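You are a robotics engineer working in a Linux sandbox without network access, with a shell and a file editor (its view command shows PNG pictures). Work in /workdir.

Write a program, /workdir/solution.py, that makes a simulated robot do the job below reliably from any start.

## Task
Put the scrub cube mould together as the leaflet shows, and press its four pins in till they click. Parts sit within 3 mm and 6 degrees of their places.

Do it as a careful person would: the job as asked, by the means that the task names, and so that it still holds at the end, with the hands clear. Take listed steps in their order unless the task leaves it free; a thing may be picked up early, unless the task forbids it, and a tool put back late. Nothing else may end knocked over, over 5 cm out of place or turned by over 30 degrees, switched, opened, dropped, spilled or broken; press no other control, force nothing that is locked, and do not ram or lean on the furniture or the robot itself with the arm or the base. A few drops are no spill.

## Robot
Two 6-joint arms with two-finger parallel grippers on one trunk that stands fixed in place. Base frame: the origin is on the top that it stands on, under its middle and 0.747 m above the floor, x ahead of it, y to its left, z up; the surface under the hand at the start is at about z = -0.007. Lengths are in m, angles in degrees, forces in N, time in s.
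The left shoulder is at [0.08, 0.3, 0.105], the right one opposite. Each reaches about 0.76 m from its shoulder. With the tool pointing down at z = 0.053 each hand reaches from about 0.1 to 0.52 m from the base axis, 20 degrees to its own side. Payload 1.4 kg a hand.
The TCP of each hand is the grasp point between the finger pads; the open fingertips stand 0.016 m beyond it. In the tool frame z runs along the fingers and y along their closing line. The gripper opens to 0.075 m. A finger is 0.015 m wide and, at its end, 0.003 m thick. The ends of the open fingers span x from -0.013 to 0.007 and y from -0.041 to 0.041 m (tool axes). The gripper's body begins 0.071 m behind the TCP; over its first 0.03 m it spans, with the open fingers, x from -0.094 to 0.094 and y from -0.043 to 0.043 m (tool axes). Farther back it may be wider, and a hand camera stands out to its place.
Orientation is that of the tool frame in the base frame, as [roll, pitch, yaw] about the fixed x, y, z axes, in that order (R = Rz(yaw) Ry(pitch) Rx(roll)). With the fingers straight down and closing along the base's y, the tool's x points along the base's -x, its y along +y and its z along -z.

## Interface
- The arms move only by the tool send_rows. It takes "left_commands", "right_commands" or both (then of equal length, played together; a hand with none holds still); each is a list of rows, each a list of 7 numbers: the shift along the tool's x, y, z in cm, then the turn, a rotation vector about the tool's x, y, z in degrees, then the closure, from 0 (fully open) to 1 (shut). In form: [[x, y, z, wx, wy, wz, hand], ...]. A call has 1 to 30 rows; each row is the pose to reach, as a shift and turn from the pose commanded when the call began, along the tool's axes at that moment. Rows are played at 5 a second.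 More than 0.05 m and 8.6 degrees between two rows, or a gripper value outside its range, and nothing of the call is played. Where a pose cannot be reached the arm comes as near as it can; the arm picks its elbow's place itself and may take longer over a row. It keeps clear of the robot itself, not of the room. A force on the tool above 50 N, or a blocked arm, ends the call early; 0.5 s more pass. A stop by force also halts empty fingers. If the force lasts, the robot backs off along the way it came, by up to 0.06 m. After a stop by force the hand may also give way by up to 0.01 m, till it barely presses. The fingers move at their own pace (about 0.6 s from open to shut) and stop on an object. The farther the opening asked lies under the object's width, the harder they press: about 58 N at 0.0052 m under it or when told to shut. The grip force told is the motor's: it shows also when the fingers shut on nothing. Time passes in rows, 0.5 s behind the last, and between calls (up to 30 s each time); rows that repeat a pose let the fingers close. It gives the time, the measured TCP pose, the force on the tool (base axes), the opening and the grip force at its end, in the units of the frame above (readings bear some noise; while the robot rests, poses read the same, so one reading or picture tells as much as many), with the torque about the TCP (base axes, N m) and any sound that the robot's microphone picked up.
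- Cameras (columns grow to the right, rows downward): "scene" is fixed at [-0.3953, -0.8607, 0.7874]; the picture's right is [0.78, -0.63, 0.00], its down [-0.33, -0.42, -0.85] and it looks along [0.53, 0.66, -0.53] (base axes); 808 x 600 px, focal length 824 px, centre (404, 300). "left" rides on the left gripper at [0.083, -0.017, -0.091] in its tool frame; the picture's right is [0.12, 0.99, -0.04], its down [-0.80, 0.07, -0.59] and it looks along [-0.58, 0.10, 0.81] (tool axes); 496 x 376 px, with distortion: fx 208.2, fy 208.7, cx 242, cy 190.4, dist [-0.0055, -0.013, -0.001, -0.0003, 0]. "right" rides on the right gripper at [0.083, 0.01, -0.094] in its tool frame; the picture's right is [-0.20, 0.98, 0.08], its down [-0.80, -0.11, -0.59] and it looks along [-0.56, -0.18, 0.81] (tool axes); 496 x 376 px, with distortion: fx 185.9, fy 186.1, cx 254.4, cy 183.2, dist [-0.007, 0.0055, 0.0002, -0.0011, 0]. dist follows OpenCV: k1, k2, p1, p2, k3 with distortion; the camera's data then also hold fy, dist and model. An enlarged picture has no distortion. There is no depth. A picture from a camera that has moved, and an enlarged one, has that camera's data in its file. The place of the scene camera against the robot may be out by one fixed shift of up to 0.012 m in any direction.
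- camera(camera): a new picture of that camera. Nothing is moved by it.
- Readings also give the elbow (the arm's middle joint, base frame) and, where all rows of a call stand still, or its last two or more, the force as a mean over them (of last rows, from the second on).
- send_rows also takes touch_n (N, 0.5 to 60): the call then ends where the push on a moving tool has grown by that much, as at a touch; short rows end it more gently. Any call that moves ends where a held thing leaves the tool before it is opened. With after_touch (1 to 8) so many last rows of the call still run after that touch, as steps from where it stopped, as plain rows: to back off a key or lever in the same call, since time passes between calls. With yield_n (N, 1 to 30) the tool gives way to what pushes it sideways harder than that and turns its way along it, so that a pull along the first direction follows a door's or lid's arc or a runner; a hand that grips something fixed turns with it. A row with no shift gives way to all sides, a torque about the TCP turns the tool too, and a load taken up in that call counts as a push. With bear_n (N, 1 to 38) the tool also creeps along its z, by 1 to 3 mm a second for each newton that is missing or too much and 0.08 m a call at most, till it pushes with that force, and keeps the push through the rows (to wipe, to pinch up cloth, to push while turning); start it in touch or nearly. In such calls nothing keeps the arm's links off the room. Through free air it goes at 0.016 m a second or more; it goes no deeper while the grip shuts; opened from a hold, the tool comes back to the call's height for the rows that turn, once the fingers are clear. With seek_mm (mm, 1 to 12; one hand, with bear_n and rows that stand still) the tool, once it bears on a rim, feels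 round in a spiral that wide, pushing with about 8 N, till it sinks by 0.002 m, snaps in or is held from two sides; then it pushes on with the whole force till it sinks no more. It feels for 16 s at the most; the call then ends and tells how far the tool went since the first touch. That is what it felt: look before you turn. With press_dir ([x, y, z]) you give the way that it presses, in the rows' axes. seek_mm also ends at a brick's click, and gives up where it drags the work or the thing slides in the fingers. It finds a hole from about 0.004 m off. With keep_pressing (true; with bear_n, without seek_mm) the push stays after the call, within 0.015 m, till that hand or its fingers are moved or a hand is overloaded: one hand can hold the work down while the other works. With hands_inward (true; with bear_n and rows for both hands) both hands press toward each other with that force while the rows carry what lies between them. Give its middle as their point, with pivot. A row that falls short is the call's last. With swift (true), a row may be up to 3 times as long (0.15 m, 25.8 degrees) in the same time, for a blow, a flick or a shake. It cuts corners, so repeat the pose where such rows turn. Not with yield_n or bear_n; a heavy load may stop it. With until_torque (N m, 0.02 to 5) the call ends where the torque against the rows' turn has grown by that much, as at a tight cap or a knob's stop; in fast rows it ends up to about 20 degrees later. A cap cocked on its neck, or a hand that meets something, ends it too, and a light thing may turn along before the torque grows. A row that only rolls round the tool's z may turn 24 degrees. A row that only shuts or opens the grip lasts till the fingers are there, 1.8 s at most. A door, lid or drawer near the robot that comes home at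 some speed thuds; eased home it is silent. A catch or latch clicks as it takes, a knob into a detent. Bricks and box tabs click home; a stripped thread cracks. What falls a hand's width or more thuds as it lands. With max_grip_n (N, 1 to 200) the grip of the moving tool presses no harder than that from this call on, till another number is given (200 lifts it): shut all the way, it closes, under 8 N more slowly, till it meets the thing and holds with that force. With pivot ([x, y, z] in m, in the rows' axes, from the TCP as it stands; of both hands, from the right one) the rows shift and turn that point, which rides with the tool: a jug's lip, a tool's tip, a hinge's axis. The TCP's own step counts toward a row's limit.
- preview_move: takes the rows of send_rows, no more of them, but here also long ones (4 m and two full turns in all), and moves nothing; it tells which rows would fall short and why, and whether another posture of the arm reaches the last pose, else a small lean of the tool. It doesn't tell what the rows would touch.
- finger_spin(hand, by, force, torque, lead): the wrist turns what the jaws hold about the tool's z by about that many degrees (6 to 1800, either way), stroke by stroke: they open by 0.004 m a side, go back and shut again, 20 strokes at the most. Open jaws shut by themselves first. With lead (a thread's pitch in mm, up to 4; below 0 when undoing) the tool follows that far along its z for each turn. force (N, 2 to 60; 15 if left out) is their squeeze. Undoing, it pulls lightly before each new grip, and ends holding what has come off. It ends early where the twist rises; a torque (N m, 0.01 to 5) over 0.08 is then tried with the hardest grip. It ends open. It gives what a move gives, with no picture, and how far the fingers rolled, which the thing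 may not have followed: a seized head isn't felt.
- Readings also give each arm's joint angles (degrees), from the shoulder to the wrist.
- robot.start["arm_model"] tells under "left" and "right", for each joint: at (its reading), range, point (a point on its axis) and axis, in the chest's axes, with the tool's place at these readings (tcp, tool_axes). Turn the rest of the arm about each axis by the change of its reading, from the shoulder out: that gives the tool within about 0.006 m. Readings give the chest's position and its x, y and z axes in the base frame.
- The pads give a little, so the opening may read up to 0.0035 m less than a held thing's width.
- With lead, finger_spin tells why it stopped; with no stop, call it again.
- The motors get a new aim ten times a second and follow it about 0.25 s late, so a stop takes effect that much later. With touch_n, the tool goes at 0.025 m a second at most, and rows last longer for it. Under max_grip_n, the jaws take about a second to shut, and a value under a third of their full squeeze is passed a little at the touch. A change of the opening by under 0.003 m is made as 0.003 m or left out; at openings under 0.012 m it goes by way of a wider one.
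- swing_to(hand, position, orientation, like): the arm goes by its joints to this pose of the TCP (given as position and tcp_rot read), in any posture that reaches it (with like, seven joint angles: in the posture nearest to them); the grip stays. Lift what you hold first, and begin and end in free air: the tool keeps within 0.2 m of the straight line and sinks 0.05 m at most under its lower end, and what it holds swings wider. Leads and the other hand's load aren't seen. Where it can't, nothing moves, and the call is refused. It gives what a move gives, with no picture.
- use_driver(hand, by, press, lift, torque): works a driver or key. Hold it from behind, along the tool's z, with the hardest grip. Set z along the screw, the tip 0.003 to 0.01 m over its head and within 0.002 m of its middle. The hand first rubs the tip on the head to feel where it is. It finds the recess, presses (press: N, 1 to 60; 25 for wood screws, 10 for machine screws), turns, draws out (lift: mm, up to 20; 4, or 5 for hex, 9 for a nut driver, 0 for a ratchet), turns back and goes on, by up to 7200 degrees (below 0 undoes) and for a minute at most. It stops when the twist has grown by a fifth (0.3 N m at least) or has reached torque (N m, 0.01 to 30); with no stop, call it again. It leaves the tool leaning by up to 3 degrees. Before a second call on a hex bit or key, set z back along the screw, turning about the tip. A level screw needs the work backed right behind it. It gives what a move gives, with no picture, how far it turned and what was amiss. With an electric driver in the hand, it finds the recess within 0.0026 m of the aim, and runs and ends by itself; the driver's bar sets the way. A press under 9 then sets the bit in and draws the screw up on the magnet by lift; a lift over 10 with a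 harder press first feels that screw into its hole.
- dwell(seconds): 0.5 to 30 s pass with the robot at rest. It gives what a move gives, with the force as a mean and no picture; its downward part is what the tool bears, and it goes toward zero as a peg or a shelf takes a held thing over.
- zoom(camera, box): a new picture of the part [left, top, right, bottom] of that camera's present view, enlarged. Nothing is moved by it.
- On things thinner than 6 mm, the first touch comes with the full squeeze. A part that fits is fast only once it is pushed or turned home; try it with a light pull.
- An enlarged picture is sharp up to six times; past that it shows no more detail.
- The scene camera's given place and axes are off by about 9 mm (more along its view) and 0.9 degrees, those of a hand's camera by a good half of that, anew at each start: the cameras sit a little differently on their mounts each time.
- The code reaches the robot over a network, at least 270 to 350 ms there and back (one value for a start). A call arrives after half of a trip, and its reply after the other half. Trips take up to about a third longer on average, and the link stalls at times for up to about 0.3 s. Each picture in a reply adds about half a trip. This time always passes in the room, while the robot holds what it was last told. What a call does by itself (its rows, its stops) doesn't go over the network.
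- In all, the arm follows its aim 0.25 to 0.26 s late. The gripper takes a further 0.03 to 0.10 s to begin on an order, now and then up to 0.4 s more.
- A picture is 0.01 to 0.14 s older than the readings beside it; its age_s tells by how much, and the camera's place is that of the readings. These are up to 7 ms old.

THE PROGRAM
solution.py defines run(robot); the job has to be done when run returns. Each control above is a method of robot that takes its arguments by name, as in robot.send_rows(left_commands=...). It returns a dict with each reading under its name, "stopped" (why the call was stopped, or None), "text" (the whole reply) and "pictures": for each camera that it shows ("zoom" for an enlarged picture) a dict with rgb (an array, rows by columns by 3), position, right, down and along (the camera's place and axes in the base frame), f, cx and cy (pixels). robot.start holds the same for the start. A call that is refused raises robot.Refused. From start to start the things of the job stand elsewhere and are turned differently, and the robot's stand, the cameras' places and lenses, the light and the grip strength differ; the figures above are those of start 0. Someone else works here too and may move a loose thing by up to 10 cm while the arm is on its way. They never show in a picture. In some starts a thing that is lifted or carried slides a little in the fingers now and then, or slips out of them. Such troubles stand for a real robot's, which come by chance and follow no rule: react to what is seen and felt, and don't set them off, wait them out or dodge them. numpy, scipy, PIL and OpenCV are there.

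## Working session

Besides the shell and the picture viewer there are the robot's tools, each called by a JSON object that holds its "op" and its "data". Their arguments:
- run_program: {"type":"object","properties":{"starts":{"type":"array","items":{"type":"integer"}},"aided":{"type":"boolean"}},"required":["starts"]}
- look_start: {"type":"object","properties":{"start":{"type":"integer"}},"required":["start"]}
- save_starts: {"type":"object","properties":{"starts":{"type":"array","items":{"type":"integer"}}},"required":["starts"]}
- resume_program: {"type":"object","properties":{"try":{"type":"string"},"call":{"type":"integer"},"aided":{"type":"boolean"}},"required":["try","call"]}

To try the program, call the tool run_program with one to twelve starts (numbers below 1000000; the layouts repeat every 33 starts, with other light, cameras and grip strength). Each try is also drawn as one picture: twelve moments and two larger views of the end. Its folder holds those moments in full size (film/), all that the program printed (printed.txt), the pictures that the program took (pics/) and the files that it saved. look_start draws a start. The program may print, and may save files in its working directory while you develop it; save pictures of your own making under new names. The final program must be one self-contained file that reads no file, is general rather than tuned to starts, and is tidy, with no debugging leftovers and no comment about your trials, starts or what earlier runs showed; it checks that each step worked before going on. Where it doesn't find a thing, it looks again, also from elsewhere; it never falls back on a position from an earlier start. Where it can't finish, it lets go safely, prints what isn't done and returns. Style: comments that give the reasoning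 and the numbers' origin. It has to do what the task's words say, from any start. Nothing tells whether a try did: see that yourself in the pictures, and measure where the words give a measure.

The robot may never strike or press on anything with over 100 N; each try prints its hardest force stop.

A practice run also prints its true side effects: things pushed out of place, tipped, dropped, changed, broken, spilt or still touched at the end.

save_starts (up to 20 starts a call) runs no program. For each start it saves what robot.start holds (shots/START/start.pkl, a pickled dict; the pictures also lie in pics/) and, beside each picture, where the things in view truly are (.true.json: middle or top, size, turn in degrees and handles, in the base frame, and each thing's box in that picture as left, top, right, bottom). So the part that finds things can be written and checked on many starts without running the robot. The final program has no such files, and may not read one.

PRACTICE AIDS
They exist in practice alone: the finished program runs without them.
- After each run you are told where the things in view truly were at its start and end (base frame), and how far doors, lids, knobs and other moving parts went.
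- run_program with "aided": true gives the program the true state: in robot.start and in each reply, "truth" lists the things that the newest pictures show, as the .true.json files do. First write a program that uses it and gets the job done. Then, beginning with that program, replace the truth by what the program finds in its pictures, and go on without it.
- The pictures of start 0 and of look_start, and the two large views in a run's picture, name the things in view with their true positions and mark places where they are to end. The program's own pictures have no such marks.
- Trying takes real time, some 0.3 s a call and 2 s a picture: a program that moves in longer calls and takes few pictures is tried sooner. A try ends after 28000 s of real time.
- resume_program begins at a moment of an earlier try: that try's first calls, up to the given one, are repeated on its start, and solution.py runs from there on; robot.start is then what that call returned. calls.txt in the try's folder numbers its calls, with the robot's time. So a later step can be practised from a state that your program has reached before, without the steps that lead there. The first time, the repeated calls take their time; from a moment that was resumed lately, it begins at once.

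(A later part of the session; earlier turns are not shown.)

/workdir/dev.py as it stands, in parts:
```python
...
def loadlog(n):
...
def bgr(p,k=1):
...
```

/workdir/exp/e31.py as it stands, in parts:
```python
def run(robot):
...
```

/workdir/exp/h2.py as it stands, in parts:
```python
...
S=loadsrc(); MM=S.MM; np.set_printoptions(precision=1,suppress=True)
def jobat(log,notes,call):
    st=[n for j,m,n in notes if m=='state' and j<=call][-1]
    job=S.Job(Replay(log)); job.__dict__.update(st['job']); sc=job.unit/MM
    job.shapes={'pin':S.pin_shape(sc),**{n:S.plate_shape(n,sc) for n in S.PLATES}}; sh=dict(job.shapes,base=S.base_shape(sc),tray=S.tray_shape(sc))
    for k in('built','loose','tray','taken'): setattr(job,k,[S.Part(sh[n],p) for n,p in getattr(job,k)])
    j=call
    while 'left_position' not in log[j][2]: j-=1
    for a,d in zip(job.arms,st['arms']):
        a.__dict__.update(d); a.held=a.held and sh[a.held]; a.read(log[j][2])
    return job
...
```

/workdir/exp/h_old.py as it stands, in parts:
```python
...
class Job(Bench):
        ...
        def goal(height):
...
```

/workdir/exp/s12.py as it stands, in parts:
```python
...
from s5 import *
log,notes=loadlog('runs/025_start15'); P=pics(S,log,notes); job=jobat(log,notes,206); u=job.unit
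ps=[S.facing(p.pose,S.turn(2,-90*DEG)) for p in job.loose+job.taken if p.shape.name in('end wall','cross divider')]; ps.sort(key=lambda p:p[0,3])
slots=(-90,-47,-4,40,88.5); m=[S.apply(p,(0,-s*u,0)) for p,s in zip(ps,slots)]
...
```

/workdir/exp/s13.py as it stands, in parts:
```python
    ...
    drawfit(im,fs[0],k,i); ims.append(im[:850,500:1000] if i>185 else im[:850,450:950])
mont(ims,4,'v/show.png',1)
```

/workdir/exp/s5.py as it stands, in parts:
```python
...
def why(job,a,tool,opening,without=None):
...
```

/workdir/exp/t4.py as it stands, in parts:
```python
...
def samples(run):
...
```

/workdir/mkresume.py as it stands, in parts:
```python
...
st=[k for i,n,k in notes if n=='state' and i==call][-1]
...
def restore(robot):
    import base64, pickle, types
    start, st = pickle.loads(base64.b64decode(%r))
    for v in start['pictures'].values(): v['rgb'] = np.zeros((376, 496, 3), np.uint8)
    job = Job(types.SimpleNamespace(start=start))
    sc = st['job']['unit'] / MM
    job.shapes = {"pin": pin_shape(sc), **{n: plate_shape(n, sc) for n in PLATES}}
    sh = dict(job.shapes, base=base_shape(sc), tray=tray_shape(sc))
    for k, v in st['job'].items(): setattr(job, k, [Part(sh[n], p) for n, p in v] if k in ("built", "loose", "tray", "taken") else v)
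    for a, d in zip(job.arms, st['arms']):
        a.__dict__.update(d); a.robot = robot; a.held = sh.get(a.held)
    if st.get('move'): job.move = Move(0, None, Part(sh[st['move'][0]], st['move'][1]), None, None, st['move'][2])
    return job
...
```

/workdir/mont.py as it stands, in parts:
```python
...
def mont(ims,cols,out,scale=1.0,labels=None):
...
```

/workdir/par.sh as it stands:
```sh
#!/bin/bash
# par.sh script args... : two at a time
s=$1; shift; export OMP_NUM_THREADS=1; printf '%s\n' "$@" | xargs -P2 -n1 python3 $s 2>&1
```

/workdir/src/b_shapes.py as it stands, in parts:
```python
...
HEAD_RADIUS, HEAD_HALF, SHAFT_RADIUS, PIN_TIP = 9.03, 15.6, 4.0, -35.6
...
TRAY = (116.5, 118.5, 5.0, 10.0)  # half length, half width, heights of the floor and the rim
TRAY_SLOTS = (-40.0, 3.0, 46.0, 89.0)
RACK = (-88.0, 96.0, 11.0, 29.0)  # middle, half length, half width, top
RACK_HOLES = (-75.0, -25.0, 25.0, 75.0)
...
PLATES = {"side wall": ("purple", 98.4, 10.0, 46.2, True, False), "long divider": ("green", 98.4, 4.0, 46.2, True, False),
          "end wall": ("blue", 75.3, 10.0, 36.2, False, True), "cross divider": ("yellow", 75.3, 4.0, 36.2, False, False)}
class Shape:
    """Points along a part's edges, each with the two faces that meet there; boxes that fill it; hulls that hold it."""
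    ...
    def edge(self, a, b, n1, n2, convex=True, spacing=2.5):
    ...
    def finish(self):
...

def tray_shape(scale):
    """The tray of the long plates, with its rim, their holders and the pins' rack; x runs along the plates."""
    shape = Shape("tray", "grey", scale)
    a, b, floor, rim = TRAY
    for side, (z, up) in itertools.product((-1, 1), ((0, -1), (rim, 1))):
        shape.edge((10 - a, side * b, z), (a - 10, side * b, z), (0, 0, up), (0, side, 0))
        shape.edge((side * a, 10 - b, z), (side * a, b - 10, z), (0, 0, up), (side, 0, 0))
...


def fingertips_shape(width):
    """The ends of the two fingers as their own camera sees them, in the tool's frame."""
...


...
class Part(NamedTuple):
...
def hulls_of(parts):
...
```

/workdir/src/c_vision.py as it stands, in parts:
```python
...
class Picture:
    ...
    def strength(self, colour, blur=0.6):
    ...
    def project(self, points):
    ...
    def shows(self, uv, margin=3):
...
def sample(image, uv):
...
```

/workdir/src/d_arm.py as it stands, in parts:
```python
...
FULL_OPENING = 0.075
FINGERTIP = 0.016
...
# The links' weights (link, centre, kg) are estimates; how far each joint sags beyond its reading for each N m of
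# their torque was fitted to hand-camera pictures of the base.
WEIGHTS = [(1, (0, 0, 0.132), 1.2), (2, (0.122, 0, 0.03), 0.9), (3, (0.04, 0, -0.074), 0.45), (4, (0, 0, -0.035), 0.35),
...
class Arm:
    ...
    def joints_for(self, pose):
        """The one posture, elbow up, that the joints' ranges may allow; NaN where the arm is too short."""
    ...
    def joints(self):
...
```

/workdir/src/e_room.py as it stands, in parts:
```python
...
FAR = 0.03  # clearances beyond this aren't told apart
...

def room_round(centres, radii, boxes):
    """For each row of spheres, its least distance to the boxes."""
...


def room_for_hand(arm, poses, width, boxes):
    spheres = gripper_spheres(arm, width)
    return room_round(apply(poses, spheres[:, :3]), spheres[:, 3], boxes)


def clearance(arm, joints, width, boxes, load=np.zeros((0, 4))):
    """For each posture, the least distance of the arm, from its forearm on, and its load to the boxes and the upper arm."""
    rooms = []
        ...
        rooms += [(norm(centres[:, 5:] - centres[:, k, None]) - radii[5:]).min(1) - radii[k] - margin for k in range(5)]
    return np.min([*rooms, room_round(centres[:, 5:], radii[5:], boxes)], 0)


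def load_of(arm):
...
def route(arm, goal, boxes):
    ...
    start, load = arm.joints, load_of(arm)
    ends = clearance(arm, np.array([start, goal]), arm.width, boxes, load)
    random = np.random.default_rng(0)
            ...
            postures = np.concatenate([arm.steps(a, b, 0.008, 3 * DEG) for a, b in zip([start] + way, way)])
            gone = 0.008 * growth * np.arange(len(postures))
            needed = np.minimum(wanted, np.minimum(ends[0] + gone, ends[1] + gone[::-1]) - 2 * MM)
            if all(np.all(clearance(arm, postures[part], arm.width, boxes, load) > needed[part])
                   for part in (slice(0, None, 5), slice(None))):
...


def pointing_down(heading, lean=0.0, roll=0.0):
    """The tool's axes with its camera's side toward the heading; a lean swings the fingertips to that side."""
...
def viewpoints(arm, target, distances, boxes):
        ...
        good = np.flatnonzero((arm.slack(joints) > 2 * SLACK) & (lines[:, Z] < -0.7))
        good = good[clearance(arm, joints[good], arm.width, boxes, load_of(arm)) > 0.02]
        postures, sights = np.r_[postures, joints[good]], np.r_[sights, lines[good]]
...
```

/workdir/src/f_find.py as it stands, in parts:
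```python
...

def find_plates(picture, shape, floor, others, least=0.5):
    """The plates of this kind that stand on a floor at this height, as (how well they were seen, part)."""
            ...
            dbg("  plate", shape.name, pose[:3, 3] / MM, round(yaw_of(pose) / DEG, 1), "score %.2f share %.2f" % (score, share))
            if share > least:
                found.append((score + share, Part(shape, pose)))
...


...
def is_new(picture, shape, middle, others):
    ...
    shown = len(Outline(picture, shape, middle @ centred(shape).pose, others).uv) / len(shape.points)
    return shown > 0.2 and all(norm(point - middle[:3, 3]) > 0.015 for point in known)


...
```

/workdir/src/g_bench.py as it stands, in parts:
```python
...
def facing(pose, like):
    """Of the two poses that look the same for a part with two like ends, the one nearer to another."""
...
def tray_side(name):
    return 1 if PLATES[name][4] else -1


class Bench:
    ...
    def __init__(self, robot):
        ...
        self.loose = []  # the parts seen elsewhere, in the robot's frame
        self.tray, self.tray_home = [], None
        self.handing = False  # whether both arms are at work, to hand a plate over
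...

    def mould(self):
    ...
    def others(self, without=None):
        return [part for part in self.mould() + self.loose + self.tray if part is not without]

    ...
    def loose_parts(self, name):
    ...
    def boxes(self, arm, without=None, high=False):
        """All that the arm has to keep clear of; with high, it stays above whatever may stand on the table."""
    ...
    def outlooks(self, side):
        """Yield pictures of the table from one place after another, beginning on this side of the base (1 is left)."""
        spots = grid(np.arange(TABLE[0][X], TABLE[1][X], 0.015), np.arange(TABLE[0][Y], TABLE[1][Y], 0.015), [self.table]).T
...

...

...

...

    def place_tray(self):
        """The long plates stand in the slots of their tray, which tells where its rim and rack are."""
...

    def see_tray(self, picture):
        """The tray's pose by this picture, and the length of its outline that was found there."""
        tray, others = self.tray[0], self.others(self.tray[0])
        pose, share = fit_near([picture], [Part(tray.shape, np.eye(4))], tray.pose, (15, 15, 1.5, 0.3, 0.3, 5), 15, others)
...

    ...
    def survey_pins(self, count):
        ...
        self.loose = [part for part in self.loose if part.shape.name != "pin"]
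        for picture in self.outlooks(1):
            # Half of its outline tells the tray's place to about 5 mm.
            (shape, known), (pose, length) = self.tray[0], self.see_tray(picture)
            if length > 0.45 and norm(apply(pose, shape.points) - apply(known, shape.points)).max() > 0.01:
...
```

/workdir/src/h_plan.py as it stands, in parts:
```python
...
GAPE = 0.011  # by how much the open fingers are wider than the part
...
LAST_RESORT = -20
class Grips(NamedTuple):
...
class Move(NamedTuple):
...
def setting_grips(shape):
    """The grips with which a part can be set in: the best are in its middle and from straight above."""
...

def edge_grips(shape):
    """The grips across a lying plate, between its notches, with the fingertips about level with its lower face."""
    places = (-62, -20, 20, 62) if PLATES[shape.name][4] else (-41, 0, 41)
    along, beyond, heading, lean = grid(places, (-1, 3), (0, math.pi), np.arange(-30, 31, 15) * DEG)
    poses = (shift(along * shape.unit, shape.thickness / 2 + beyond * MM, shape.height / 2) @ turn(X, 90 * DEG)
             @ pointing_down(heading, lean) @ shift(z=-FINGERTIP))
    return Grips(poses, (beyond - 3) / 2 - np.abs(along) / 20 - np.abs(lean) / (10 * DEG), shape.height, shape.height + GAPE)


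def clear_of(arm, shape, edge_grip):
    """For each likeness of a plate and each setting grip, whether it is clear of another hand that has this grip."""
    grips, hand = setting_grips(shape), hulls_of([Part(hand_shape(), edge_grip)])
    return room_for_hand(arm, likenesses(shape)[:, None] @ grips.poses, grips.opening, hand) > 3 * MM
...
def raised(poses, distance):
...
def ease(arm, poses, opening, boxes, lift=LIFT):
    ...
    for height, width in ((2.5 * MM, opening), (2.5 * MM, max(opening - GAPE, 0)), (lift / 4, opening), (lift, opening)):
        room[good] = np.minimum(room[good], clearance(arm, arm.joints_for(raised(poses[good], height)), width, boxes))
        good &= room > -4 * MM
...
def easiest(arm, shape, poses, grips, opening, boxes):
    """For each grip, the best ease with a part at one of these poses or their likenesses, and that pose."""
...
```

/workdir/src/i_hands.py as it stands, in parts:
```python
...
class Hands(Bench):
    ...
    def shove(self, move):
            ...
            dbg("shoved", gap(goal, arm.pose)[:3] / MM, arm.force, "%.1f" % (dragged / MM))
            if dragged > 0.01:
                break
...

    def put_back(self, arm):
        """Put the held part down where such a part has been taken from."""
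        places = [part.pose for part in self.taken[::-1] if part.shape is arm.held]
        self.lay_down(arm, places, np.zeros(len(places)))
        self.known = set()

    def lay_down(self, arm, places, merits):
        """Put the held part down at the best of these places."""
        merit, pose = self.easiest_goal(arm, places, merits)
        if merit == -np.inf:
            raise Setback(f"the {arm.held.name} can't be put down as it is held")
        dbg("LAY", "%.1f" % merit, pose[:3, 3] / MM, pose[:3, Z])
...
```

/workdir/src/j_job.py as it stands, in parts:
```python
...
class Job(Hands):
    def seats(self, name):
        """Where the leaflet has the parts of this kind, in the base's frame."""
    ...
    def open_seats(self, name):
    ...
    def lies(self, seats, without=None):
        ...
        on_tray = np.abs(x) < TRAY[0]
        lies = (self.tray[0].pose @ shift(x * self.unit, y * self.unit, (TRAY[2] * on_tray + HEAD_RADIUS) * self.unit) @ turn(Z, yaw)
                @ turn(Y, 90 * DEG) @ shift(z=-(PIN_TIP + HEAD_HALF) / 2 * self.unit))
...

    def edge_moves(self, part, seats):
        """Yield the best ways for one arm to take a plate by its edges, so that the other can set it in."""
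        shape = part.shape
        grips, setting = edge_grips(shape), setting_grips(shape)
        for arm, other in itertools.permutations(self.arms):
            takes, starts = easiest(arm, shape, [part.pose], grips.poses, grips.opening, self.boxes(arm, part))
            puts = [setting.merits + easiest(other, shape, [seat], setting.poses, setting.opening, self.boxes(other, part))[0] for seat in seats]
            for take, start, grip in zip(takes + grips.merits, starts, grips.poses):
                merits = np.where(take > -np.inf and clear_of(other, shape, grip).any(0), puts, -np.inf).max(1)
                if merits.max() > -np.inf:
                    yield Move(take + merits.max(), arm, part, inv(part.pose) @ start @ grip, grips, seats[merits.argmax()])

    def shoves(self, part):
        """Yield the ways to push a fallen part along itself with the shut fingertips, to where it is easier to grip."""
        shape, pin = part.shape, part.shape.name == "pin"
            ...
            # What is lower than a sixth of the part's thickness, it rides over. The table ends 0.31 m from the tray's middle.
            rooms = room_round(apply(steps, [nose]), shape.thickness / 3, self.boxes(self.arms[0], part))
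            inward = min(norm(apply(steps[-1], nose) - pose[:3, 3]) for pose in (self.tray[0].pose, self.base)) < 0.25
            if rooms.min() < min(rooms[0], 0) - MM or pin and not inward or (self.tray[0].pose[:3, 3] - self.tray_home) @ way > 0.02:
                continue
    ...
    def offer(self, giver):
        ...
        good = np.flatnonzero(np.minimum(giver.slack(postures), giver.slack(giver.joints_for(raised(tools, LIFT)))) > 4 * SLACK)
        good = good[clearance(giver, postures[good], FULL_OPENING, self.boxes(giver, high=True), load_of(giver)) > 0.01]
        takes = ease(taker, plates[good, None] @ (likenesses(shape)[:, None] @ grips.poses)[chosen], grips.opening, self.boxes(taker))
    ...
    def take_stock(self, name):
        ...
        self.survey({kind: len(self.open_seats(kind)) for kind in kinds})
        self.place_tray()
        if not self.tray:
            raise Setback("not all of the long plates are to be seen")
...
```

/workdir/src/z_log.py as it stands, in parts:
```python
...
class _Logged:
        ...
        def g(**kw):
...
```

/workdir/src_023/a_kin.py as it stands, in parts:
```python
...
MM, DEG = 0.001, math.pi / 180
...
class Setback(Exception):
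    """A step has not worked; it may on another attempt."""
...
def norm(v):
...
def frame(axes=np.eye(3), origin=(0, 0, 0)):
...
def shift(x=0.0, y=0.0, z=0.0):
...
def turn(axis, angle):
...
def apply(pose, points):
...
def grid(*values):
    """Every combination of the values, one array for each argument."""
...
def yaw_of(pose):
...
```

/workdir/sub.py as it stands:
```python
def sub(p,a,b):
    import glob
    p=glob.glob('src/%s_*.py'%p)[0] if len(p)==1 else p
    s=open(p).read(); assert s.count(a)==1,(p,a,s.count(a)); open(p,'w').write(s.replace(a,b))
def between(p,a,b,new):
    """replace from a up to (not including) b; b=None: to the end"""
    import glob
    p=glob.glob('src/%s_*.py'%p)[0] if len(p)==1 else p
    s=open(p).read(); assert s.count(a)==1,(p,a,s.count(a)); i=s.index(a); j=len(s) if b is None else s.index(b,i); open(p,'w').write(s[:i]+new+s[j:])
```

```bash
cd /workdir && python3 - <<'E'
from sub import *
# colour test, duplicates
sub('f','''def find_plates(picture''','''def has_colour(picture, shape, pose):
    """Whether a plate at this pose shows its colour. Against the brightness, plates have 0.23 or more of it, wood 0.14 at most."""
    uv = picture.project(apply(pose, grid(np.linspace(-1, 1, 40) * shape.half_length, [0], [shape.height - 2 * MM]).T))
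    coloured = sample(picture.strength(shape.colour), uv) > 0.16 * (sample(picture.rgb, uv).max(-1) + 10)
    return coloured[picture.shows(uv)].sum() > 0.4 * picture.shows(uv).sum()


def find_plates(picture''')
sub('f','if share > least:','if share > least and has_colour(picture, shape, pose):')
sub('f','''    return shown > 0.2 and all(norm(point - middle[:3, 3]) > 0.015 for point in known)''',
 '''    return shown > 0.2 and all(norm(apply(inv(middle), point) * (0.25, 1, 1)) > 0.015 for point in known)''')
# clearances box by box
between('e','def room_round(','def room_for_hand','''def rooms_round(centres, radii, boxes):
    """For each box and each row of spheres, the least distance between them."""
    radii = np.broadcast_to(radii, centres.shape[:-1])
    bottoms, rooms = centres[..., Z] - radii - FAR, []
    for pose, low, high in boxes:
        distances, near = np.full(radii.shape, FAR), bottoms < apply(pose, grid(*zip(low, high)).T)[:, Z].max()
        local = apply(inv(pose), centres[near])
        beyond = np.maximum(low - local, local - high)
        distances[near] = norm(np.maximum(beyond, 0)) + np.minimum(beyond.max(1), 0) - radii[near]
        rooms.append(distances.min(-1, initial=FAR))
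    return rooms


''')
sub('e','return room_round(apply(poses, spheres[:, :3]), spheres[:, 3], boxes)','return np.min(rooms_round(apply(poses, spheres[:, :3]), spheres[:, 3], boxes), 0)')
sub('e','''def clearance(arm, joints, width, boxes, load=np.zeros((0, 4))):
    """For each posture, the least distance of the arm, from its forearm on, and its load to the boxes and the upper arm."""''',
'''def clearances(arm, joints, width, boxes, load=np.zeros((0, 4))):
    """For each posture, how near the arm, from its forearm on, and its load come to each piece of the upper arm and each box."""''')
sub('e','return np.min([*rooms, room_round(centres[:, 5:], radii[5:], boxes)], 0)','return np.transpose(rooms + rooms_round(centres[:, 5:], radii[5:], boxes))')
sub('e','ends = clearance(arm,','ends = clearances(arm,')
sub('e','''            gone = 0.008 * growth * np.arange(len(postures))
''','''            # From whatever is nearer than wanted at an end of the way, the arm has to draw away as it goes.
            gone = 0.008 * growth * np.arange(len(postures))[:, None]
''')
sub('e','if all(np.all(clearance(arm,','if all(np.all(clearances(arm,')
sub('e','good = good[clearance(arm, joints[good], arm.width, boxes, load_of(arm)) > 0.02]','good = good[clearances(arm, joints[good], arm.width, boxes, load_of(arm)).min(1) > 0.02]')
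sub('h','clearance(arm, arm.joints_for(raised(poses[good], height)), width, boxes))','clearances(arm, arm.joints_for(raised(poses[good], height)), width, boxes).min(1))')
sub('j','clearance(giver, postures[good], FULL_OPENING, self.boxes(giver, high=True), load_of(giver)) > 0.01','clearances(giver, postures[good], FULL_OPENING, self.boxes(giver, high=True), load_of(giver)).min(1) > 0.01')
sub('j','rooms = room_round(apply(steps, [nose]), shape.thickness / 3, self.boxes(self.arms[0], part))','rooms = np.min(rooms_round(apply(steps, [nose]), shape.thickness / 3, self.boxes(self.arms[0], part)), 0)')
# both trays
sub('b','TRAY_SLOTS = (-40.0, 3.0, 46.0, 89.0)','LEFT, RIGHT = 1, -1  # the long plates and the pins come on the left tray, the cross parts on the right one\nTRAY_SLOTS = {LEFT: (-40.0, 3.0, 46.0, 89.0), RIGHT: (-90.0, -47.0, -4.0, 40.0, 88.5)}')
between('b','def tray_shape(scale):','def fingertips_shape','''def tray_shape(scale, side):
    """A tray with its rim, the plates' holders and, on the left, the pins' rack; x runs along the plates."""
    shape = Shape("tray", "grey", scale)
    a, b, floor, rim = TRAY
    for sign, (z, up) in itertools.product((-1, 1), ((0, -1), (rim, 1))):
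        shape.edge((10 - a, sign * b, z), (a - 10, sign * b, z), (0, 0, up), (0, sign, 0))
        shape.edge((sign * a, 10 - b, z), (sign * a, b - 10, z), (0, 0, up), (sign, 0, 0))
    if side == LEFT:
        shape.boxes.append([(-RACK[1], RACK[0] - RACK[2], 0), (RACK[1], RACK[0] + RACK[2], RACK[3])])
    shape.hulls = [*shape.boxes, [(-a, -b, 0), (a, b, floor)], [(-a, -b, 0), (a, 4 - b, rim)], [(-a, b - 4, 0), (a, b, rim)],
                   [(-a, -b, 0), (4 - a, b, rim)], [(a - 4, -b, 0), (a, b, rim)]]
    shape.hulls += [[(x - 7, y - 8, 0), (x + 7, y + 8, 18)] for x in (-42, 42) for y in TRAY_SLOTS[side]]
    return shape.finish()


''')
sub('g','return 1 if PLATES[name][4] else -1','return LEFT if name == "pin" or PLATES[name][4] else RIGHT')
sub('g','self.tray, self.tray_home = [], None','self.trays, self.tray_homes = {}, {}  # by side')
sub('g','self.mould() + self.loose + self.tray if','[*self.mould(), *self.loose, *self.trays.values()] if')
between('g','    def place_tray(self):','    def see_tray','''    def place_tray(self, side):
        """Most plates stand in the slots of their tray, so while all are there they tell where it is."""
        plates = [part for part in self.loose if part.shape.name in PLATES and tray_side(part.shape.name) == side]
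        poses = sorted((facing(part.pose, turn(Z, -90 * DEG)) for part in plates), key=lambda pose: pose[X, 3])
        if len(poses) != len(TRAY_SLOTS[side]):
            return
        middles = [apply(pose, (0, -slot * self.unit, 0)) for pose, slot in zip(poses, TRAY_SLOTS[side])]
        pose = shift(*np.median(middles, 0)[:2], self.table) @ turn(Z, np.median([yaw_of(pose) for pose in poses]))
        self.trays[side], self.tray_homes[side] = Part(tray_shape(self.unit / MM, side), pose), pose[:3, 3].copy()
        if side == LEFT:
            # Till the pins have been looked for, the rack is taken to be full.
            racked = pose @ frame(origin=grid(RACK_HOLES, [RACK[0]], [RACK[3] + HEAD_HALF]).T * self.unit)
            self.loose = [part for part in self.loose if part.shape.name != "pin"] + [Part(self.shapes["pin"], pin) for pin in racked]

''')
sub('g','''"""The tray's pose by this picture''','''"""The left tray's pose by this picture''')
sub('g','tray, others = self.tray[0], self.others(self.tray[0])','tray, others = self.trays[LEFT], self.others(self.trays[LEFT])')
sub('g','= self.tray[0], self.see_tray(picture)','= self.trays[LEFT], self.see_tray(picture)')
sub('g','self.outlooks(1)','self.outlooks(LEFT)')
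sub('g',' of the base (1 is left).',' of the base.')
sub('j','lies = (self.tray[0].pose @','lies = (self.trays[LEFT].pose @')
sub('j','for pose in (self.tray[0].pose, self.base))','for pose in (self.trays[LEFT].pose, self.base))')
sub('j','(self.tray[0].pose[:3, 3] - self.tray_home) @ way > 0.02','(self.trays[LEFT].pose[:3, 3] - self.tray_homes[LEFT]) @ way > 0.02')
sub('j','''        self.place_tray()
        if not self.tray:''','''        self.place_tray(tray_side(name))
        if LEFT not in self.trays:''')
# edge grips
between('h','def edge_grips(shape):','def clear_of','''def edge_grips(shape):
    """The grips across a lying plate, between its notches, with the fingertips about level with its lowest edge."""
    places = np.outer((-1, 1), (10, 28, 55, 70) if PLATES[shape.name][4] else (10, 28, 41, 54)).ravel()
    along, beyond, heading, lean, roll = grid(places, (-0.35 * shape.thickness / MM, 0, 3), (0, 180), range(-30, 31, 15), (-15, 0, 15))
    depth = (shape.thickness * np.cos(roll * DEG) + shape.height * np.sin(np.abs(roll) * DEG)) / 2 + beyond * MM
    poses = (shift(along * shape.unit, 0, shape.height / 2) @ turn(X, (90 + roll) * DEG) @ shift(z=-depth)
             @ pointing_down(heading * DEG, lean * DEG) @ shift(z=-FINGERTIP))
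    merits = (beyond - 3) / 2 - np.abs(along) / 20 - np.abs(lean) / 10 - np.abs(roll) / 4
    return Grips(poses, merits, shape.height, shape.height + GAPE)


''')
between('j','    def edge_moves(','    def shoves(','''    def edge_moves(self, part, seats):
        """Yield ever better ways for one arm to take a plate by its edges, so that the other can set it in."""
        shape, best = part.shape, -np.inf
        grips, setting = edge_grips(shape), setting_grips(shape)
        for arm, other in itertools.permutations(self.arms):
            takes, starts = easiest(arm, shape, [part.pose], grips.poses, grips.opening, self.boxes(arm, part))
            puts = [setting.merits + easiest(other, shape, [seat], setting.poses, setting.opening, self.boxes(other, part))[0] for seat in seats]
            for take, start, grip in zip(takes + grips.merits, starts, grips.poses):
                merits = take + np.where(take > best and clear_of(other, shape, grip).any(0), puts, -np.inf).max(1)
                if merits.max() > best:
                    best = merits.max()
                    yield Move(best, arm, part, inv(part.pose) @ start @ grip, grips, seats[merits.argmax()])

''')
between('i','    def put_back(self, arm):','    def lay_down','''    def put_back(self, arm):
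        """Put the held part down where such a part has been taken from or, failing that, on the bare table."""
        places = [part.pose for part in self.taken[::-1] if part.shape is arm.held]
        x, y, yaw, roll = grid(np.arange(0.13, 0.35, 0.05), np.arange(-0.45, 0.46, 0.075), range(0, 180, 45), (-90, 0, 90))
        spare = shift(x, y) @ turn(Z, yaw * DEG) @ turn(X, roll * DEG)
        spare = shift(z=self.table - apply(spare, arm.held.points)[..., Z].min(1)) @ spare
        spare = spare[np.min(rooms_round(apply(spare, arm.held.points), 0, hulls_of(self.others())), 0) > 0.015]
        self.lay_down(arm, [*places, *spare], [0] * len(places) + [LAST_RESORT] * len(spare))
        self.known = set()

''')
sub('z','if k in ("built", "loose", "tray", "taken") else v)','if k in ("built", "loose", "taken") else {s: p.pose for s, p in v.items()} if k == "trays" else v)')
E
grep -n "clearance(\|room_round\|self\.tray\b\|tray_home\b" src/*.py; cat mkresume.py; cat exp/fake.py exp/fake2.py
```

```text
"""usage: mkresume.py rundir call -> prints python that defines restore(robot)"""
import sys,pickle,base64
from dev import *
log,notes=loadlog(sys.argv[1]); call=int(sys.argv[2])
st=[k for i,n,k in notes if n=='state' and i==call][-1]
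start=st.get('start') or {k:v for k,v in log[0][2].items() if k!='truth'}
start=dict(start); start['pictures']={k:{a:b for a,b in v.items() if a!='rgb'} for k,v in start['pictures'].items()}
print('''

def restore(robot):
    import base64, pickle, types
    start, st = pickle.loads(base64.b64decode(%r))
    for v in start['pictures'].values(): v['rgb'] = np.zeros((376, 496, 3), np.uint8)
    job = Job(types.SimpleNamespace(start=start))
    sc = st['job']['unit'] / MM
    job.shapes = {"pin": pin_shape(sc), **{n: plate_shape(n, sc) for n in PLATES}}
    sh = dict(job.shapes, base=base_shape(sc), tray=tray_shape(sc))
    for k, v in st['job'].items(): setattr(job, k, [Part(sh[n], p) for n, p in v] if k in ("built", "loose", "tray", "taken") else v)
    for a, d in zip(job.arms, st['arms']):
        a.__dict__.update(d); a.robot = robot; a.held = sh.get(a.held)
    if st.get('move'): job.move = Move(0, None, Part(sh[st['move'][0]], st['move'][1]), None, None, st['move'][2])
    return job
''' % base64.b64encode(pickle.dumps((start,st))))
"""kinematic dry run: no pictures; perception is bypassed"""
import sys,time; sys.path.insert(0,'exp')
from p1 import *
from scipy.spatial.transform import Rotation as R
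class Fake:
    class Refused(Exception): pass
    def __init__(s,start):
        s.start=start; s.state=dict(start); s.calls=0; s.rows=0; s.obj=0
        s.cmd={h:S.frame(R.from_euler('xyz',start[h+'_tcp_rot'],degrees=True).as_matrix(),start[h+'_position']) for h in('left','right')}
    def reply(s):
        s.calls+=1
        for h,c in s.cmd.items(): s.state[h+'_position']=c[:3,3]; s.state[h+'_tcp_rot']=R.from_matrix(c[:3,:3]).as_euler('xyz',degrees=True)
        return dict(s.state,stopped=None,text='',heard='snap')
    def swing_to(s,**k): return s.reply()
    def send_rows(s,**k):
        for h in s.cmd:
            if h+'_commands' in k:
                prev=np.eye(4); assert 1<=len(k[h+'_commands'])<=30
                for row in np.array(k[h+'_commands']):
                    m=S.motion(np.r_[row[:3]/100,row[3:6]*DEG]); t=S.twist(S.inv(prev)@m); prev=m; s.rows+=1
                    assert S.norm(t[:3])<.05 and S.norm(t[3:])<8.6*DEG and 0<=row[6]<=1,(t,row)
                    a=s.arms[h]; assert a.slack(a.joints_for(s.cmd[h]@m))>0,('limit',a.joints_for(s.cmd[h]@m)/DEG)
                s.cmd[h]=s.cmd[h]@m; s.state[h+'_gripper_width']=max((1-row[6])*.075,s.obj)
        return s.reply()
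def dry(n,pins,plates=True):
    job,g=world(n,S.Job); rb=Fake(job.arms[0].robot.start); rb.arms={a.hand:a for a in job.arms}
    for a in job.arms: a.robot=rb; a.look=lambda *x:None
    job.refit=lambda arm,part,reach:part.pose.copy(); job.see_held=lambda arm,p,r:arm.hold; job.see_mould=lambda *a:None; job.known={*S.PLATES,'pin'}
    pick=job.pick
    def pk(move): rb.obj=move.kind.width; pick(move)
    job.pick=pk
    def add(name):
        job.fetch(name); job.deliver([a for a in job.arms if a.held][0])
    for name in S.PLATES:
        while job.open_seats(name):
            if plates: add(name)
            else: job.built.append(S.Part(job.shapes[name],job.open_seats(name)[0]))
    job.loose=[S.Part(job.shapes['pin'],p) for p in pins(job,g)]
    for it in range(12):
        if not job.loose: break
        k=len(job.built); add('pin')
        if len(job.built)>k: rb.obj=0; job.inspect=lambda p:S.shift(z=-.01); job.forget_clicks(); job.bring_home(job.built[-1])
    assert not job.loose,'loops'
    print(n,'calls',rb.calls,'rows',rb.rows)
def somepins(job,g,flip=0):
    import json
    out=[]; n=job.n; rng=np.random.default_rng(n+100*flip)
    for t in g('locking pin'):
        hs=np.arange(0,360,3.); tilt=t['tilt']*DEG; L=25.6*job.unit; r=9.03*job.unit
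        P=S.shift(*t['centre'])@S.turn(2,hs*DEG)@S.turn(1,tilt)
        dev=np.abs((hs-t['yaw'])%180-90); cost=np.minimum((dev/(3+2*abs(t['tilt']-90)))**2,9) if rng.uniform()<.6 else np.zeros(len(hs))
        P=P@S.shift(z=9.85*job.unit); pts=S.apply(S.inv(job.tray[0].pose)@P,job.shapes['pin'].points[::10])
        for lo,hi in job.tray[0].shape.hulls: cost+=np.maximum(np.minimum(pts-lo,hi-pts).min(-1).max(-1)/S.MM-.7,0)**2
        w=S.apply(P,job.shapes['pin'].points[::10]); cost+=np.maximum((.104-w[...,0].min(1))*1000,0)**2*(abs(t['centre'][1]-.3)<.11)
        if abs(t['tilt']-90)>5 and t['tilt']>50:
            low=S.apply(S.inv(job.tray[0].pose)@P,np.outer(np.linspace(-33,-16,8) if t['tilt']>90 else np.linspace(-15,15,8),(0,0,job.unit)))
            cost+=np.abs(np.maximum(abs(low[...,0])/job.unit-115,abs(low[...,1])/job.unit-117)).min(1)**2/4
        out.append(P[np.argmin(cost+rng.uniform(0,.01,len(hs)))])
    return out
if __name__=='__main__':
    S.dbg=lambda *a: print(*a) if a[0] in('MOVE','RELAY') else None
    np.set_printoptions(precision=1)
    for n in map(int,sys.argv[1:]):
        t0=time.time(); dry(n,somepins); print('%.0fs'%(time.time()-t0))
import sys,time; sys.path.insert(0,'exp')
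from fake import *
np.set_printoptions(precision=0)
for n in map(int,sys.argv[1:]):
    out=[]
    S.dbg=lambda *a: out.append(('%s%s%s%s(%d)'%(a[2][0],a[6],'' if 14<a[8]<22 else 'S' if a[8]<14 else 'E','o'*int(abs(a[9][0])>1)+'k'*int(abs(a[9][1])>1),-float(a[3])) if a[0]=='MOVE' else 'LAY')) if a[0] in('MOVE','LAY') else None
    keepjob=[]
    def pins(job,g): keepjob.append(job); return somepins(job,g,n//100)
    import io,contextlib
    try:
        with contextlib.redirect_stdout(io.StringIO()): dry(n%100,pins,False)
        res='ok'
    except (S.Setback,AssertionError) as e:
        job=keepjob[0]; res='FAIL %s '%e+' '.join('%s%s'%((S.inv(job.tray[0].pose)@p.pose)[:3,3]*1000,(S.inv(job.tray[0].pose)@p.pose)[:3,2]*100) for p in job.loose)
    print(n,' '.join(out),res,flush=True)
```

```bash
cd /workdir && python3 - <<'E'
from sub import *
sub('i','''        spare = spare[np.min(rooms_round(apply(spare, arm.held.points), 0, hulls_of(self.others())), 0) > 0.015]
''','''        neighbours = np.less(rooms_round(apply(spare, arm.held.points), 0, self.boxes(arm)), 0.015).sum(0)
        spare = spare[neighbours == 1]  # the table itself
''')
sub('i','if dragged > 0.01:','if dragged > 0.01 and norm(spot) < 0.2:')
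sub('mkresume.py',', tray=tray_shape(sc))',')')
sub('mkresume.py','if k in ("built", "loose", "tray", "taken") else v)','if k in ("built", "loose", "taken") else {s: Part(tray_shape(sc, s), p) for s, p in v.items()} if k == "trays" else v)\n    if st["job"].get("tray"): job.trays, job.tray_homes = {1: Part(tray_shape(sc, 1), st["job"]["tray"][0][1])}, {1: job.tray_home}')
sub('exp/h2.py',',tray=S.tray_shape(sc))',')')
sub('exp/h2.py',"    for k in('built','loose','tray','taken')","    job.trays={s:S.Part(S.tray_shape(sc,s),p) for s,p in ({1:job.tray[0][1]} if getattr(job,'tray',0) else job.trays).items()}; job.tray_homes=job.tray_homes or {s:p.pose[:3,3] for s,p in job.trays.items()}\n    for k in('built','loose','taken')")
E
sed -i 's/job\.tray\[0\]/job.trays[1]/g; s/lambda arm,p,r:arm.hold/lambda arm,p=None:arm.hold/' exp/fake.py exp/fake2.py exp/t6.py; cat exp/p1.py | head -30; cat exp/t6.py
```

```text
import sys,time; sys.path.insert(0,'.')
from dev import *
from tab import things
S=loadsrc(); DEG=S.DEG
class RB:
    def __init__(s,n): s.start=pickle.load(open(f'shots/{n}/start.pkl','rb'))
def world(n,cls=None):
    T=things(n); job=(cls or S.Bench)(RB(n))
    job.n=n; g=lambda k:[t for t in T if t['name']==k]
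    tr=g('mould side tray')[0]; sc=g('side wall')[0]['size'][0]/.1968
    job.unit=sc/1000; job.table=tr['foot_top_z'][0]
    b=g('mould base'); xy,yaw=(b[0]['centre'][:2],b[0]['yaw']) if b else ((.305,tr['centre'][1]-.254),-92)
    job.base=S.shift(*xy,job.table+.018*sc)@S.turn(2,yaw*DEG)
    job.shapes={"pin":S.pin_shape(sc),**{k:S.plate_shape(k,sc) for k in S.PLATES}}
    job.built=[S.Part(S.base_shape(sc),np.eye(4))]
    job.loose=[S.Part(job.shapes[k],S.shift(*t['centre'][:2],t['foot_top_z'][0])@S.turn(2,t['yaw']*DEG)) for k in S.PLATES for t in g(k)]
    job.tray=[S.Part(S.tray_shape(sc),S.shift(*tr['centre'][:2],job.table)@S.turn(2,tr['yaw']*DEG))]
    return job,g
def seats(job,name):
    if name=='pin': return list(S.shift(*(S.grid((-1,1),(-1,1)).T*S.HOLE*job.unit).T,(26+8)*job.unit))
    thick=S.PLATES[name][2]>5
    if S.PLATES[name][4]: return [S.shift(0,y*job.unit,-10*job.unit) for y,w in S.GROOVES if (w>8)==thick]
    return [S.shift(x=x*job.unit)@S.turn(2,90*DEG) for x,w in S.UP_NOTCHES if (w>8)==thick]
if __name__=='__main__':
  for n in map(int,sys.argv[1:]):
    job,g=world(n); out=[]; t0=time.time()
    for name in S.PLATES:
        ss=seats(job,name); sh=job.shapes[name]; G=S.grips_for(sh)
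        while ss:
            per=[]
import sys,time,os; sys.path.insert(0,'exp'); import fake, h2
h2.S=fake.S
from t4 import *
S.keep=lambda *a,**k:None; np.set_printoptions(precision=0)
for i,job,t,P in samples(sys.argv[1]):
    shape=job.shapes[t['name']]; f='v/fp_%s_%d.pkl'%(sys.argv[1],i); S.dbg=lambda *a:None
    if not os.path.exists(f): pickle.dump(S.find_fallen(P[1:],shape,job.table+0.03,job.others()),open(f,'wb'))
    pose=pickle.load(open(f,'rb'))
    if pose is None: continue
    out=[]; t0=time.time()
    S.dbg=lambda *a: out.append('%s %s l%d w%d x%d'%(a[2][0],a[3],a[6],a[8],cur[0].grip[0,3]/MM) if a[0]=='MOVE' else 'OFFER %s %d'%a[1:3]) if a[0] in('MOVE','OFFER') else out.append(str([int(v) for v in a[1:]])) if a[0]=='OFFERS' else None
    rb=fake.Fake(job.arms[0].robot.start); rb.arms={a.hand:a for a in job.arms}; cur=[None]
    for a in job.arms:
        a.robot=rb; a.look=lambda *x:None; a.command=a.reading; rb.cmd[a.hand]=a.reading; a.foot_error=np.eye(4)
    rb.arms={a.hand:type('A',(),dict(slack=lambda s,j:1,joints_for=lambda s,p:0))() for a in job.arms}
    job.refit=lambda arm,part,reach:part.pose.copy(); job.see_held=lambda arm,p=None:arm.hold; job.see_mould=lambda *a:None; job.known={*S.PLATES,'pin'}
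    pick=job.pick
    def pk(move): rb.obj=move.kind.width; cur[0]=move; pick(move)
    job.pick=pk; part=S.Part(shape,pose); job.loose.append(part); ff=S.find_fallen
    view=job.view
    def vw(arm,target,*a):
        view(arm,target,*a); g=job.other(arm); out.append('v%.0f'%(np.arcsin(S.unit(target-(arm.pose@arm.mount)[:3,3])@(g.pose@g.hold)[:3,1])/DEG))
    job.view=vw
    try:
        job.take_one([part])
        for _ in range(3):
            if job.unchecked: break
            st=job.next_step(); S.find_fallen=lambda *a:st[1].pose@st[1].hold; st[0](*st[1:])
    except S.Setback as e: out.append('FAIL %s'%e)
    S.find_fallen=ff
    print(sys.argv[1][9:],i,t['name'][:5],'t%.0f'%(np.arccos(pose[2,2])/DEG),' | '.join(out),'%.0fs'%(time.time()-t0),flush=True)
```

```bash
cd /workdir && python3 - <<'E'
from sub import *
sub('exp/p1.py',"    job.tray=[S.Part(S.tray_shape(sc),S.shift(*tr['centre'][:2],job.table)@S.turn(2,tr['yaw']*DEG))]",
"    job.trays={s:S.Part(S.tray_shape(sc,s),S.shift(*t['centre'][:2],job.table)@S.turn(2,t['yaw']*DEG)) for s,k in((1,'mould side tray'),(-1,'mould end tray')) for t in g(k)}; job.tray_homes={s:p.pose[:3,3].copy() for s,p in job.trays.items()}")
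E
cat > exp/s11.py <<'E'
import sys,time; sys.path.insert(0,'exp')
from s5 import *
log,notes=loadlog('runs/025_start15')
j0=jobat(log,notes,206); j0.loose+=[p for p in j0.taken if p.shape.name=='end wall']; j0.place_tray(-1)
job=jobat(log,notes,330); job.trays=j0.trays
for a in job.arms: a.failures=[]
part=job.loose_parts('end wall')[0]; t0=time.time(); np.set_printoptions(precision=2)
for m in job.edge_moves(part,job.base@np.array(job.open_seats('end wall'))): print('%.1f'%m.merit,m.arm.hand,m.grip[:3,3]/MM,(part.pose@m.grip)[2,:3])
print(why(job,m.arm,part.pose@m.grip,m.kind.opening,part),time.time()-t0)
E
python3 exp/s11.py | tail -5; cat exp/t4.py | head -30; ls runs | grep -v "^0"; ls v/fp_* | sed 's/_[0-9]*.pkl//' | uniq -c
```

```text
-42.4 right [ 2.16  7.48 16.39] [-0.48  0.28 -0.83]
-31.3 right [ 6.02  9.02 15.98] [-0.25  0.28 -0.93]
-18.7 right [10.16  9.55 15.83] [-0.    0.28 -0.96]
import sys,time; sys.path.insert(0,'.')
from dev import *
sys.path.insert(0,'exp'); import h2
S=h2.S; MM=S.MM; DEG=S.DEG; norm=S.norm; np.set_printoptions(precision=1,suppress=True)
def samples(run):
    log,notes=loadlog('runs/'+run)
    for i,n,k in notes:
        if n=='fallen':
            job=h2.jobat(log,notes,i); o=max(j for j,m,_ in notes if m=='pic' and j<k['ids'][0])
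            P=pics(S,log,[x for x in notes if x[0] in [o]+k['ids']])
            yield i,job,k['t'],[P[j] for j in [o]+k['ids']]
if __name__=='__main__':
  for i,job,t,P in samples(sys.argv[1]):
    shape=job.shapes[t['name']]; c=np.array(t['centre']); out=[]
    for p in P:
        bars=S.find_bars(p,shape,job.table+0.025,1.1*shape.height)
        eye=p.pose[:3,3]; q=eye+(c-eye)*(job.table+0.025-eye[2])/(c[2]-eye[2])
        if not bars: out.append('none'); continue
        d=[S.apply(S.inv(b),q)[:2] for s,b in bars]; j=np.argmin([norm(x*(0.3,1)) for x in d])
        out.append('%d/%d %.2f %s %d'%(j,len(bars),bars[j][0],(d[j]/MM).round().astype(int),(S.yaw_of(bars[j][1])/DEG-t['yaw']+90)%180-90))
    print(sys.argv[1][9:],i,t['name'][:5],t['tilt'],' | '.join(out))
      2 v/fp_023_start11
      3 v/fp_023_start12
      4 v/fp_023_start15
      4 v/fp_023_start16
      4 v/fp_023_start17
      3 v/fp_023_start19
      3 v/fp_023_start21
      4 v/fp_023_start7
      3 v/fp_023_start8
      3 v/fp_023_start9Traceback (most recent call last):
  File "/workdir/exp/s11.py", line 9, in <module>
    print(why(job,m.arm,part.pose@m.grip,m.kind.opening,part),time.time()-t0)
          ~~~^^^^^^^^^^^^^^^^^^^^^^^^^^^^^^^^^^^^^^^^^^^^^^^^
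  File "/workdir/exp/s5.py", line 10, in why
    return 'j %s slack %.0f %.0f room %.1f (%.1f) %s %s tool %s'%(j/DEG,a.slack(j)/DEG,a.slack(a.joints_for(S.raised(tool,.05)))/DEG,d/MM,S.clearance(a,j[None],opening,[])[0]/MM,np.array(lo)/MM,np.array(hi)/MM,p/MM)
                                                                                                                                          ^^^^^^^^^^^
AttributeError: module 'sol' has no attribute 'clearance'. Did you mean: 'clearances'?
```

```bash
cd /workdir && sed -i 's/S.clearance(a,j\[None\],opening,\[\])\[0\]/S.clearances(a,j[None],opening,[]).min()/' exp/s5.py; time timeout 560 ./par.sh exp/t6.py $(cd runs; ls -d 023_*) | cut -c1-170
```

```text
11 67 side  t75 l -6.1 l90 w46 x-55 | OFFER [ 250. -100.  112.] 0 | v-1 | v-27 | r -3.1 l20 w10 x-5 7s
11 111 long  t101 l -5.2 l90 w46 x-10 | OFFER [ 200. -150.  112.] 180 | v26 | v-3 | r -7.0 l20 w4 x-54 7s
Traceback (most recent call last):
  File "/workdir/exp/t6.py", line 28, in <module>
    st=job.next_step(); S.find_fallen=lambda *a:st[1].pose@st[1].hold; st[0](*st[1:])
                                                                       ~~~~~^^^^^^^^^
  File "src/j_job.py", line 134, in fetch
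    self.take_stock(name)
    ~~~~~~~~~~~~~~~^^^^^^
  File "src/j_job.py", line 232, in take_stock
    self.survey({kind: len(self.open_seats(kind)) for kind in kinds})
    ~~~~~~~~~~~^^^^^^^^^^^^^^^^^^^^^^^^^^^^^^^^^^^^^^^^^^^^^^^^^^^^^^
  File "src/g_bench.py", line 173, in survey
    if glimpsed := scan(picture):
                   ~~~~^^^^^^^^^
  File "src/g_bench.py", line 167, in scan
    seen = [sighting for name in wanted for sighting in find_plates(picture, self.shapes[name], floor, self.others())
                                                        ~~~~~~~~~~~^^^^^^^^^^^^^^^^^^^^^^^^^^^^^^^^^^^^^^^^^^^^^^^^^^
  File "src/f_find.py", line 96, in find_plates
    for score, top in find_bars(picture, shape, floor + shape.height, shape.thickness):
                      ~~~~~~~~~^^^^^^^^^^^^^^^^^^^^^^^^^^^^^^^^^^^^^^^^^^^^^^^^^^^^^^^
  File "src/f_find.py", line 83, in find_bars
    return sweep(picture, picture.strength(shape.colour), height, pitch, np.arange(0, 180, 2) * DEG, respond, 0.5, 5)
                          ^^^^^^^^^^^^^^^^
AttributeError: 'NoneType' object has no attribute 'strength'
16 137 long  t0 l -0.1 l0 w4 x0 1s
15 98 side  t88 l -6.8 l90 w47 x24 | OFFER [ 250. -100.  108.] -30 | v-1 | v-16 | r -4.8 l40 w10 x-22 4s
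16 161 end w t85 r -3.3 l90 w34 x51 | OFFER [250.  50. 111.] 30 | v21 | v0 | l -2.3 l0 w9 x0 3s
15 120 long  t1 l -0.1 l0 w4 x0 1s
16 183 end w t63 r -6.2 l90 w34 x-42 | OFFER [200. -50. 111.] 30 | v27 | v1 | l -3.6 l0 w9 x15 3s
16 204 cross t90 r -3.8 l90 w34 x26 | OFFER [250.  50. 111.] 30 | v21 | v0 | l -2.5 l0 w4 x-7 4s
15 140 long  t91 l -3.1 l90 w47 x55 | OFFER [ 250. -100.  108.] 180 | v31 | v0 | r -2.7 l10 w4 x2 7s
15 167 end w t94 l -6.1 l90 w37 x59 | OFFER [200. -50. 108.] 15 | v-1 | v-37 | r -4.1 l40 w10 x-10 3s
17 100 side  t83 l -6.0 l90 w48 x29 | OFFER [250.  50. 119.] -15 | v-1 | v-20 | r -2.4 l0 w10 x-4 5s
17 120 long  t0 l -0.1 l0 w4 x0 1s
19 199 end w t70 r -7.9 l90 w36 x49 | OFFER [ 250. -100.  109.] 15 | v19 | v0 | l -4.1 l10 w10 x2 4s
17 144 long  t92 l -1.6 l90 w48 x-29 | OFFER [250.  50. 119.] 165 | v20 | v1 | r -2.6 l0 w4 x4 4s
19 222 cross t91 r -5.0 l90 w36 x27 | OFFER [300. -50. 109.] 15 | v28 | v0 | l -5.6 l20 w4 x-44 4s
21 190 end w t82 r -5.5 l90 w35 x9 | OFFER [ 200. -100.  108.] 15 | v17 | v-1 | l -7.0 l20 w10 x-33 7s
21 210 cross t25 r -5.8 l20 w4 x44 1s
21 231 cross t89 r -4.7 l90 w35 x-52 | OFFER [250.  50. 108.] 0 | v31 | v1 | l -4.2 l10 w4 x-2 5s
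7 170 long  t1 l -0.1 l0 w4 x0 1s
7 206 end w t64 r -6.4 l90 w35 x9 | OFFER [200.  -0. 117.] -180 | v-1 | v-23 | l -3.3 l0 w10 x-23 4s
7 232 end w t91 l -6.2 l90 w35 x30 | OFFER [ 200. -150.  117.] 0 | v4 | v-25 | r -6.6 l30 w10 x-42 3s
7 256 cross t5 l -0.6 l10 w4 x2 1s
Traceback (most recent call last):
  File "/workdir/exp/t6.py", line 25, in <module>
    job.take_one([part])
    ~~~~~~~~~~~~^^^^^^^^
  File "src/j_job.py", line 130, in take_one
    (self.pick if move.kind else self.shove)(move)
    ~~~~~~~~~~~~~~~~~~~~~~~~~~~~~~~~~~~~~~~~^^^^^^
  File "src/i_hands.py", line 119, in shove
    way, spot = unit(gap(part.pose, move.goal)[:3]), apply(inv(self.see_tray(arm.look())[0]), part.pose[:3, 3])
                                                               ~~~~~~~~~~~~~^^^^^^^^^^^^
  File "src/g_bench.py", line 224, in see_tray
    pose, share = fit_near([picture], [Part(tray.shape, np.eye(4))], tray.pose, (15, 15, 1.5, 0.3, 0.3, 5), 15, others)
                  ~~~~~~~~^^^^^^^^^^^^^^^^^^^^^^^^^^^^^^^^^^^^^^^^^^^^^^^^^^^^^^^^^^^^^^^^^^^^^^^^^^^^^^^^^^^^^^^^^^^^^
  File "src/c_vision.py", line 181, in fit_near
    best = fit(pictures, members, guess, doubts, reach, others)
  File "src/c_vision.py", line 150, in fit
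    pixels = reach * MM * max(picture.f / norm(picture.pose[:3, 3] - guess[:3, 3]) for picture in pictures)
                          ~~~^^^^^^^^^^^^^^^^^^^^^^^^^^^^^^^^^^^^^^^^^^^^^^^^^^^^^^^^^^^^^^^^^^^^^^^^^^^^^^
  File "src/c_vision.py", line 150, in <genexpr>
    pixels = reach * MM * max(picture.f / norm(picture.pose[:3, 3] - guess[:3, 3]) for picture in pictures)
                              ^^^^^^^^^
AttributeError: 'NoneType' object has no attribute 'f'
9 299 cross t19 l -2.5 l20 w4 x5 1s
9 325 cross t1 l -0.9 l10 w4 x2 1s
9 349 cross t25 FAIL no arm can take the cross divider from where it is 2s
Traceback (most recent call last):
  File "/workdir/exp/t6.py", line 25, in <module>
    job.take_one([part])
    ~~~~~~~~~~~~^^^^^^^^
  File "src/j_job.py", line 130, in take_one
    (self.pick if move.kind else self.shove)(move)
    ~~~~~~~~~~~~~~~~~~~~~~~~~~~~~~~~~~~~~~~~^^^^^^
  File "src/i_hands.py", line 119, in shove
    way, spot = unit(gap(part.pose, move.goal)[:3]), apply(inv(self.see_tray(arm.look())[0]), part.pose[:3, 3])
                                                               ~~~~~~~~~~~~~^^^^^^^^^^^^
  File "src/g_bench.py", line 224, in see_tray
    pose, share = fit_near([picture], [Part(tray.shape, np.eye(4))], tray.pose, (15, 15, 1.5, 0.3, 0.3, 5), 15, others)
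                  ~~~~~~~~^^^^^^^^^^^^^^^^^^^^^^^^^^^^^^^^^^^^^^^^^^^^^^^^^^^^^^^^^^^^^^^^^^^^^^^^^^^^^^^^^^^^^^^^^^^^^
  File "src/c_vision.py", line 181, in fit_near
    best = fit(pictures, members, guess, doubts, reach, others)
  File "src/c_vision.py", line 150, in fit
    pixels = reach * MM * max(picture.f / norm(picture.pose[:3, 3] - guess[:3, 3]) for picture in pictures)
                          ~~~^^^^^^^^^^^^^^^^^^^^^^^^^^^^^^^^^^^^^^^^^^^^^^^^^^^^^^^^^^^^^^^^^^^^^^^^^^^^^^
  File "src/c_vision.py", line 150, in <genexpr>
    pixels = reach * MM * max(picture.f / norm(picture.pose[:3, 3] - guess[:3, 3]) for picture in pictures)
                              ^^^^^^^^^
AttributeError: 'NoneType' object has no attribute 'f'
real	1m46.867s
user	3m17.067s
sys	0m3.658s
```

```bash
cd /workdir && python3 - <<'E'
from sub import *
sub('exp/t6.py',"    job.view=vw\n","""    job.view=vw
    def stop(*a): raise S.Setback('shove/putback %s'%[(m.merit,m.part.pose[:3,3]/MM,m.goal[:3,3]/MM) if hasattr(m,'merit') else '' for m in a])
    job.shove=job.put_back=stop
""")
E
./par.sh exp/t6.py 023_start12 023_start8 023_start9 | cut -c1-190 | grep -v "^ "; python3 - <<'E'
import sys; sys.path.insert(0,'exp')
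from t4 import *
ims=[]
for run,ids in(('023_start8',None),('023_start9',None)):
    for i,job,t,P in samples(run):
        if run[-1]=='8' or i>340:
            im=bgr(P[1]); cv2.putText(im,run[9:]+' %d'%i,(5,18),0,.6,(0,255,255),2); ims.append(im)
mont(ims,3,'v/show.png',1)
E
```

```text
12 90 side  t113 r -40.4 l90 w46 x-55 | FAIL shove/putback [''] 9s
8 214 cross t28 FAIL shove/putback [(np.float64(-49.08624164438669), array([ 241., -133.,   -1.]), array([ 237., -193.,   -1.]))] 41s
8 242 cross t96 r -5.7 l90 w37 x6 | OFFER [ 250. -100.  113.] 15 | v20 | v1 | l -5.3 l10 w4 x-38 4s
12 112 long  t51 FAIL shove/putback [(np.float64(-30.38621466559024), array([286., 255.,   2.]), array([292., 315.,   2.]))] 40s
8 269 cross t90 l -4.5 l90 w37 x-55 | OFFER [250.   0. 113.] 0 | v-0 | v-31 | r -3.1 l20 w4 x-5 4s
12 146 end w t1 r -0.7 l0 w10 x12 1s
9 299 cross t19 l -2.5 l20 w4 x5 1s
9 325 cross t1 l -0.9 l10 w4 x2 1s
9 349 cross t25 FAIL no arm can take the cross divider from where it is 2s
```

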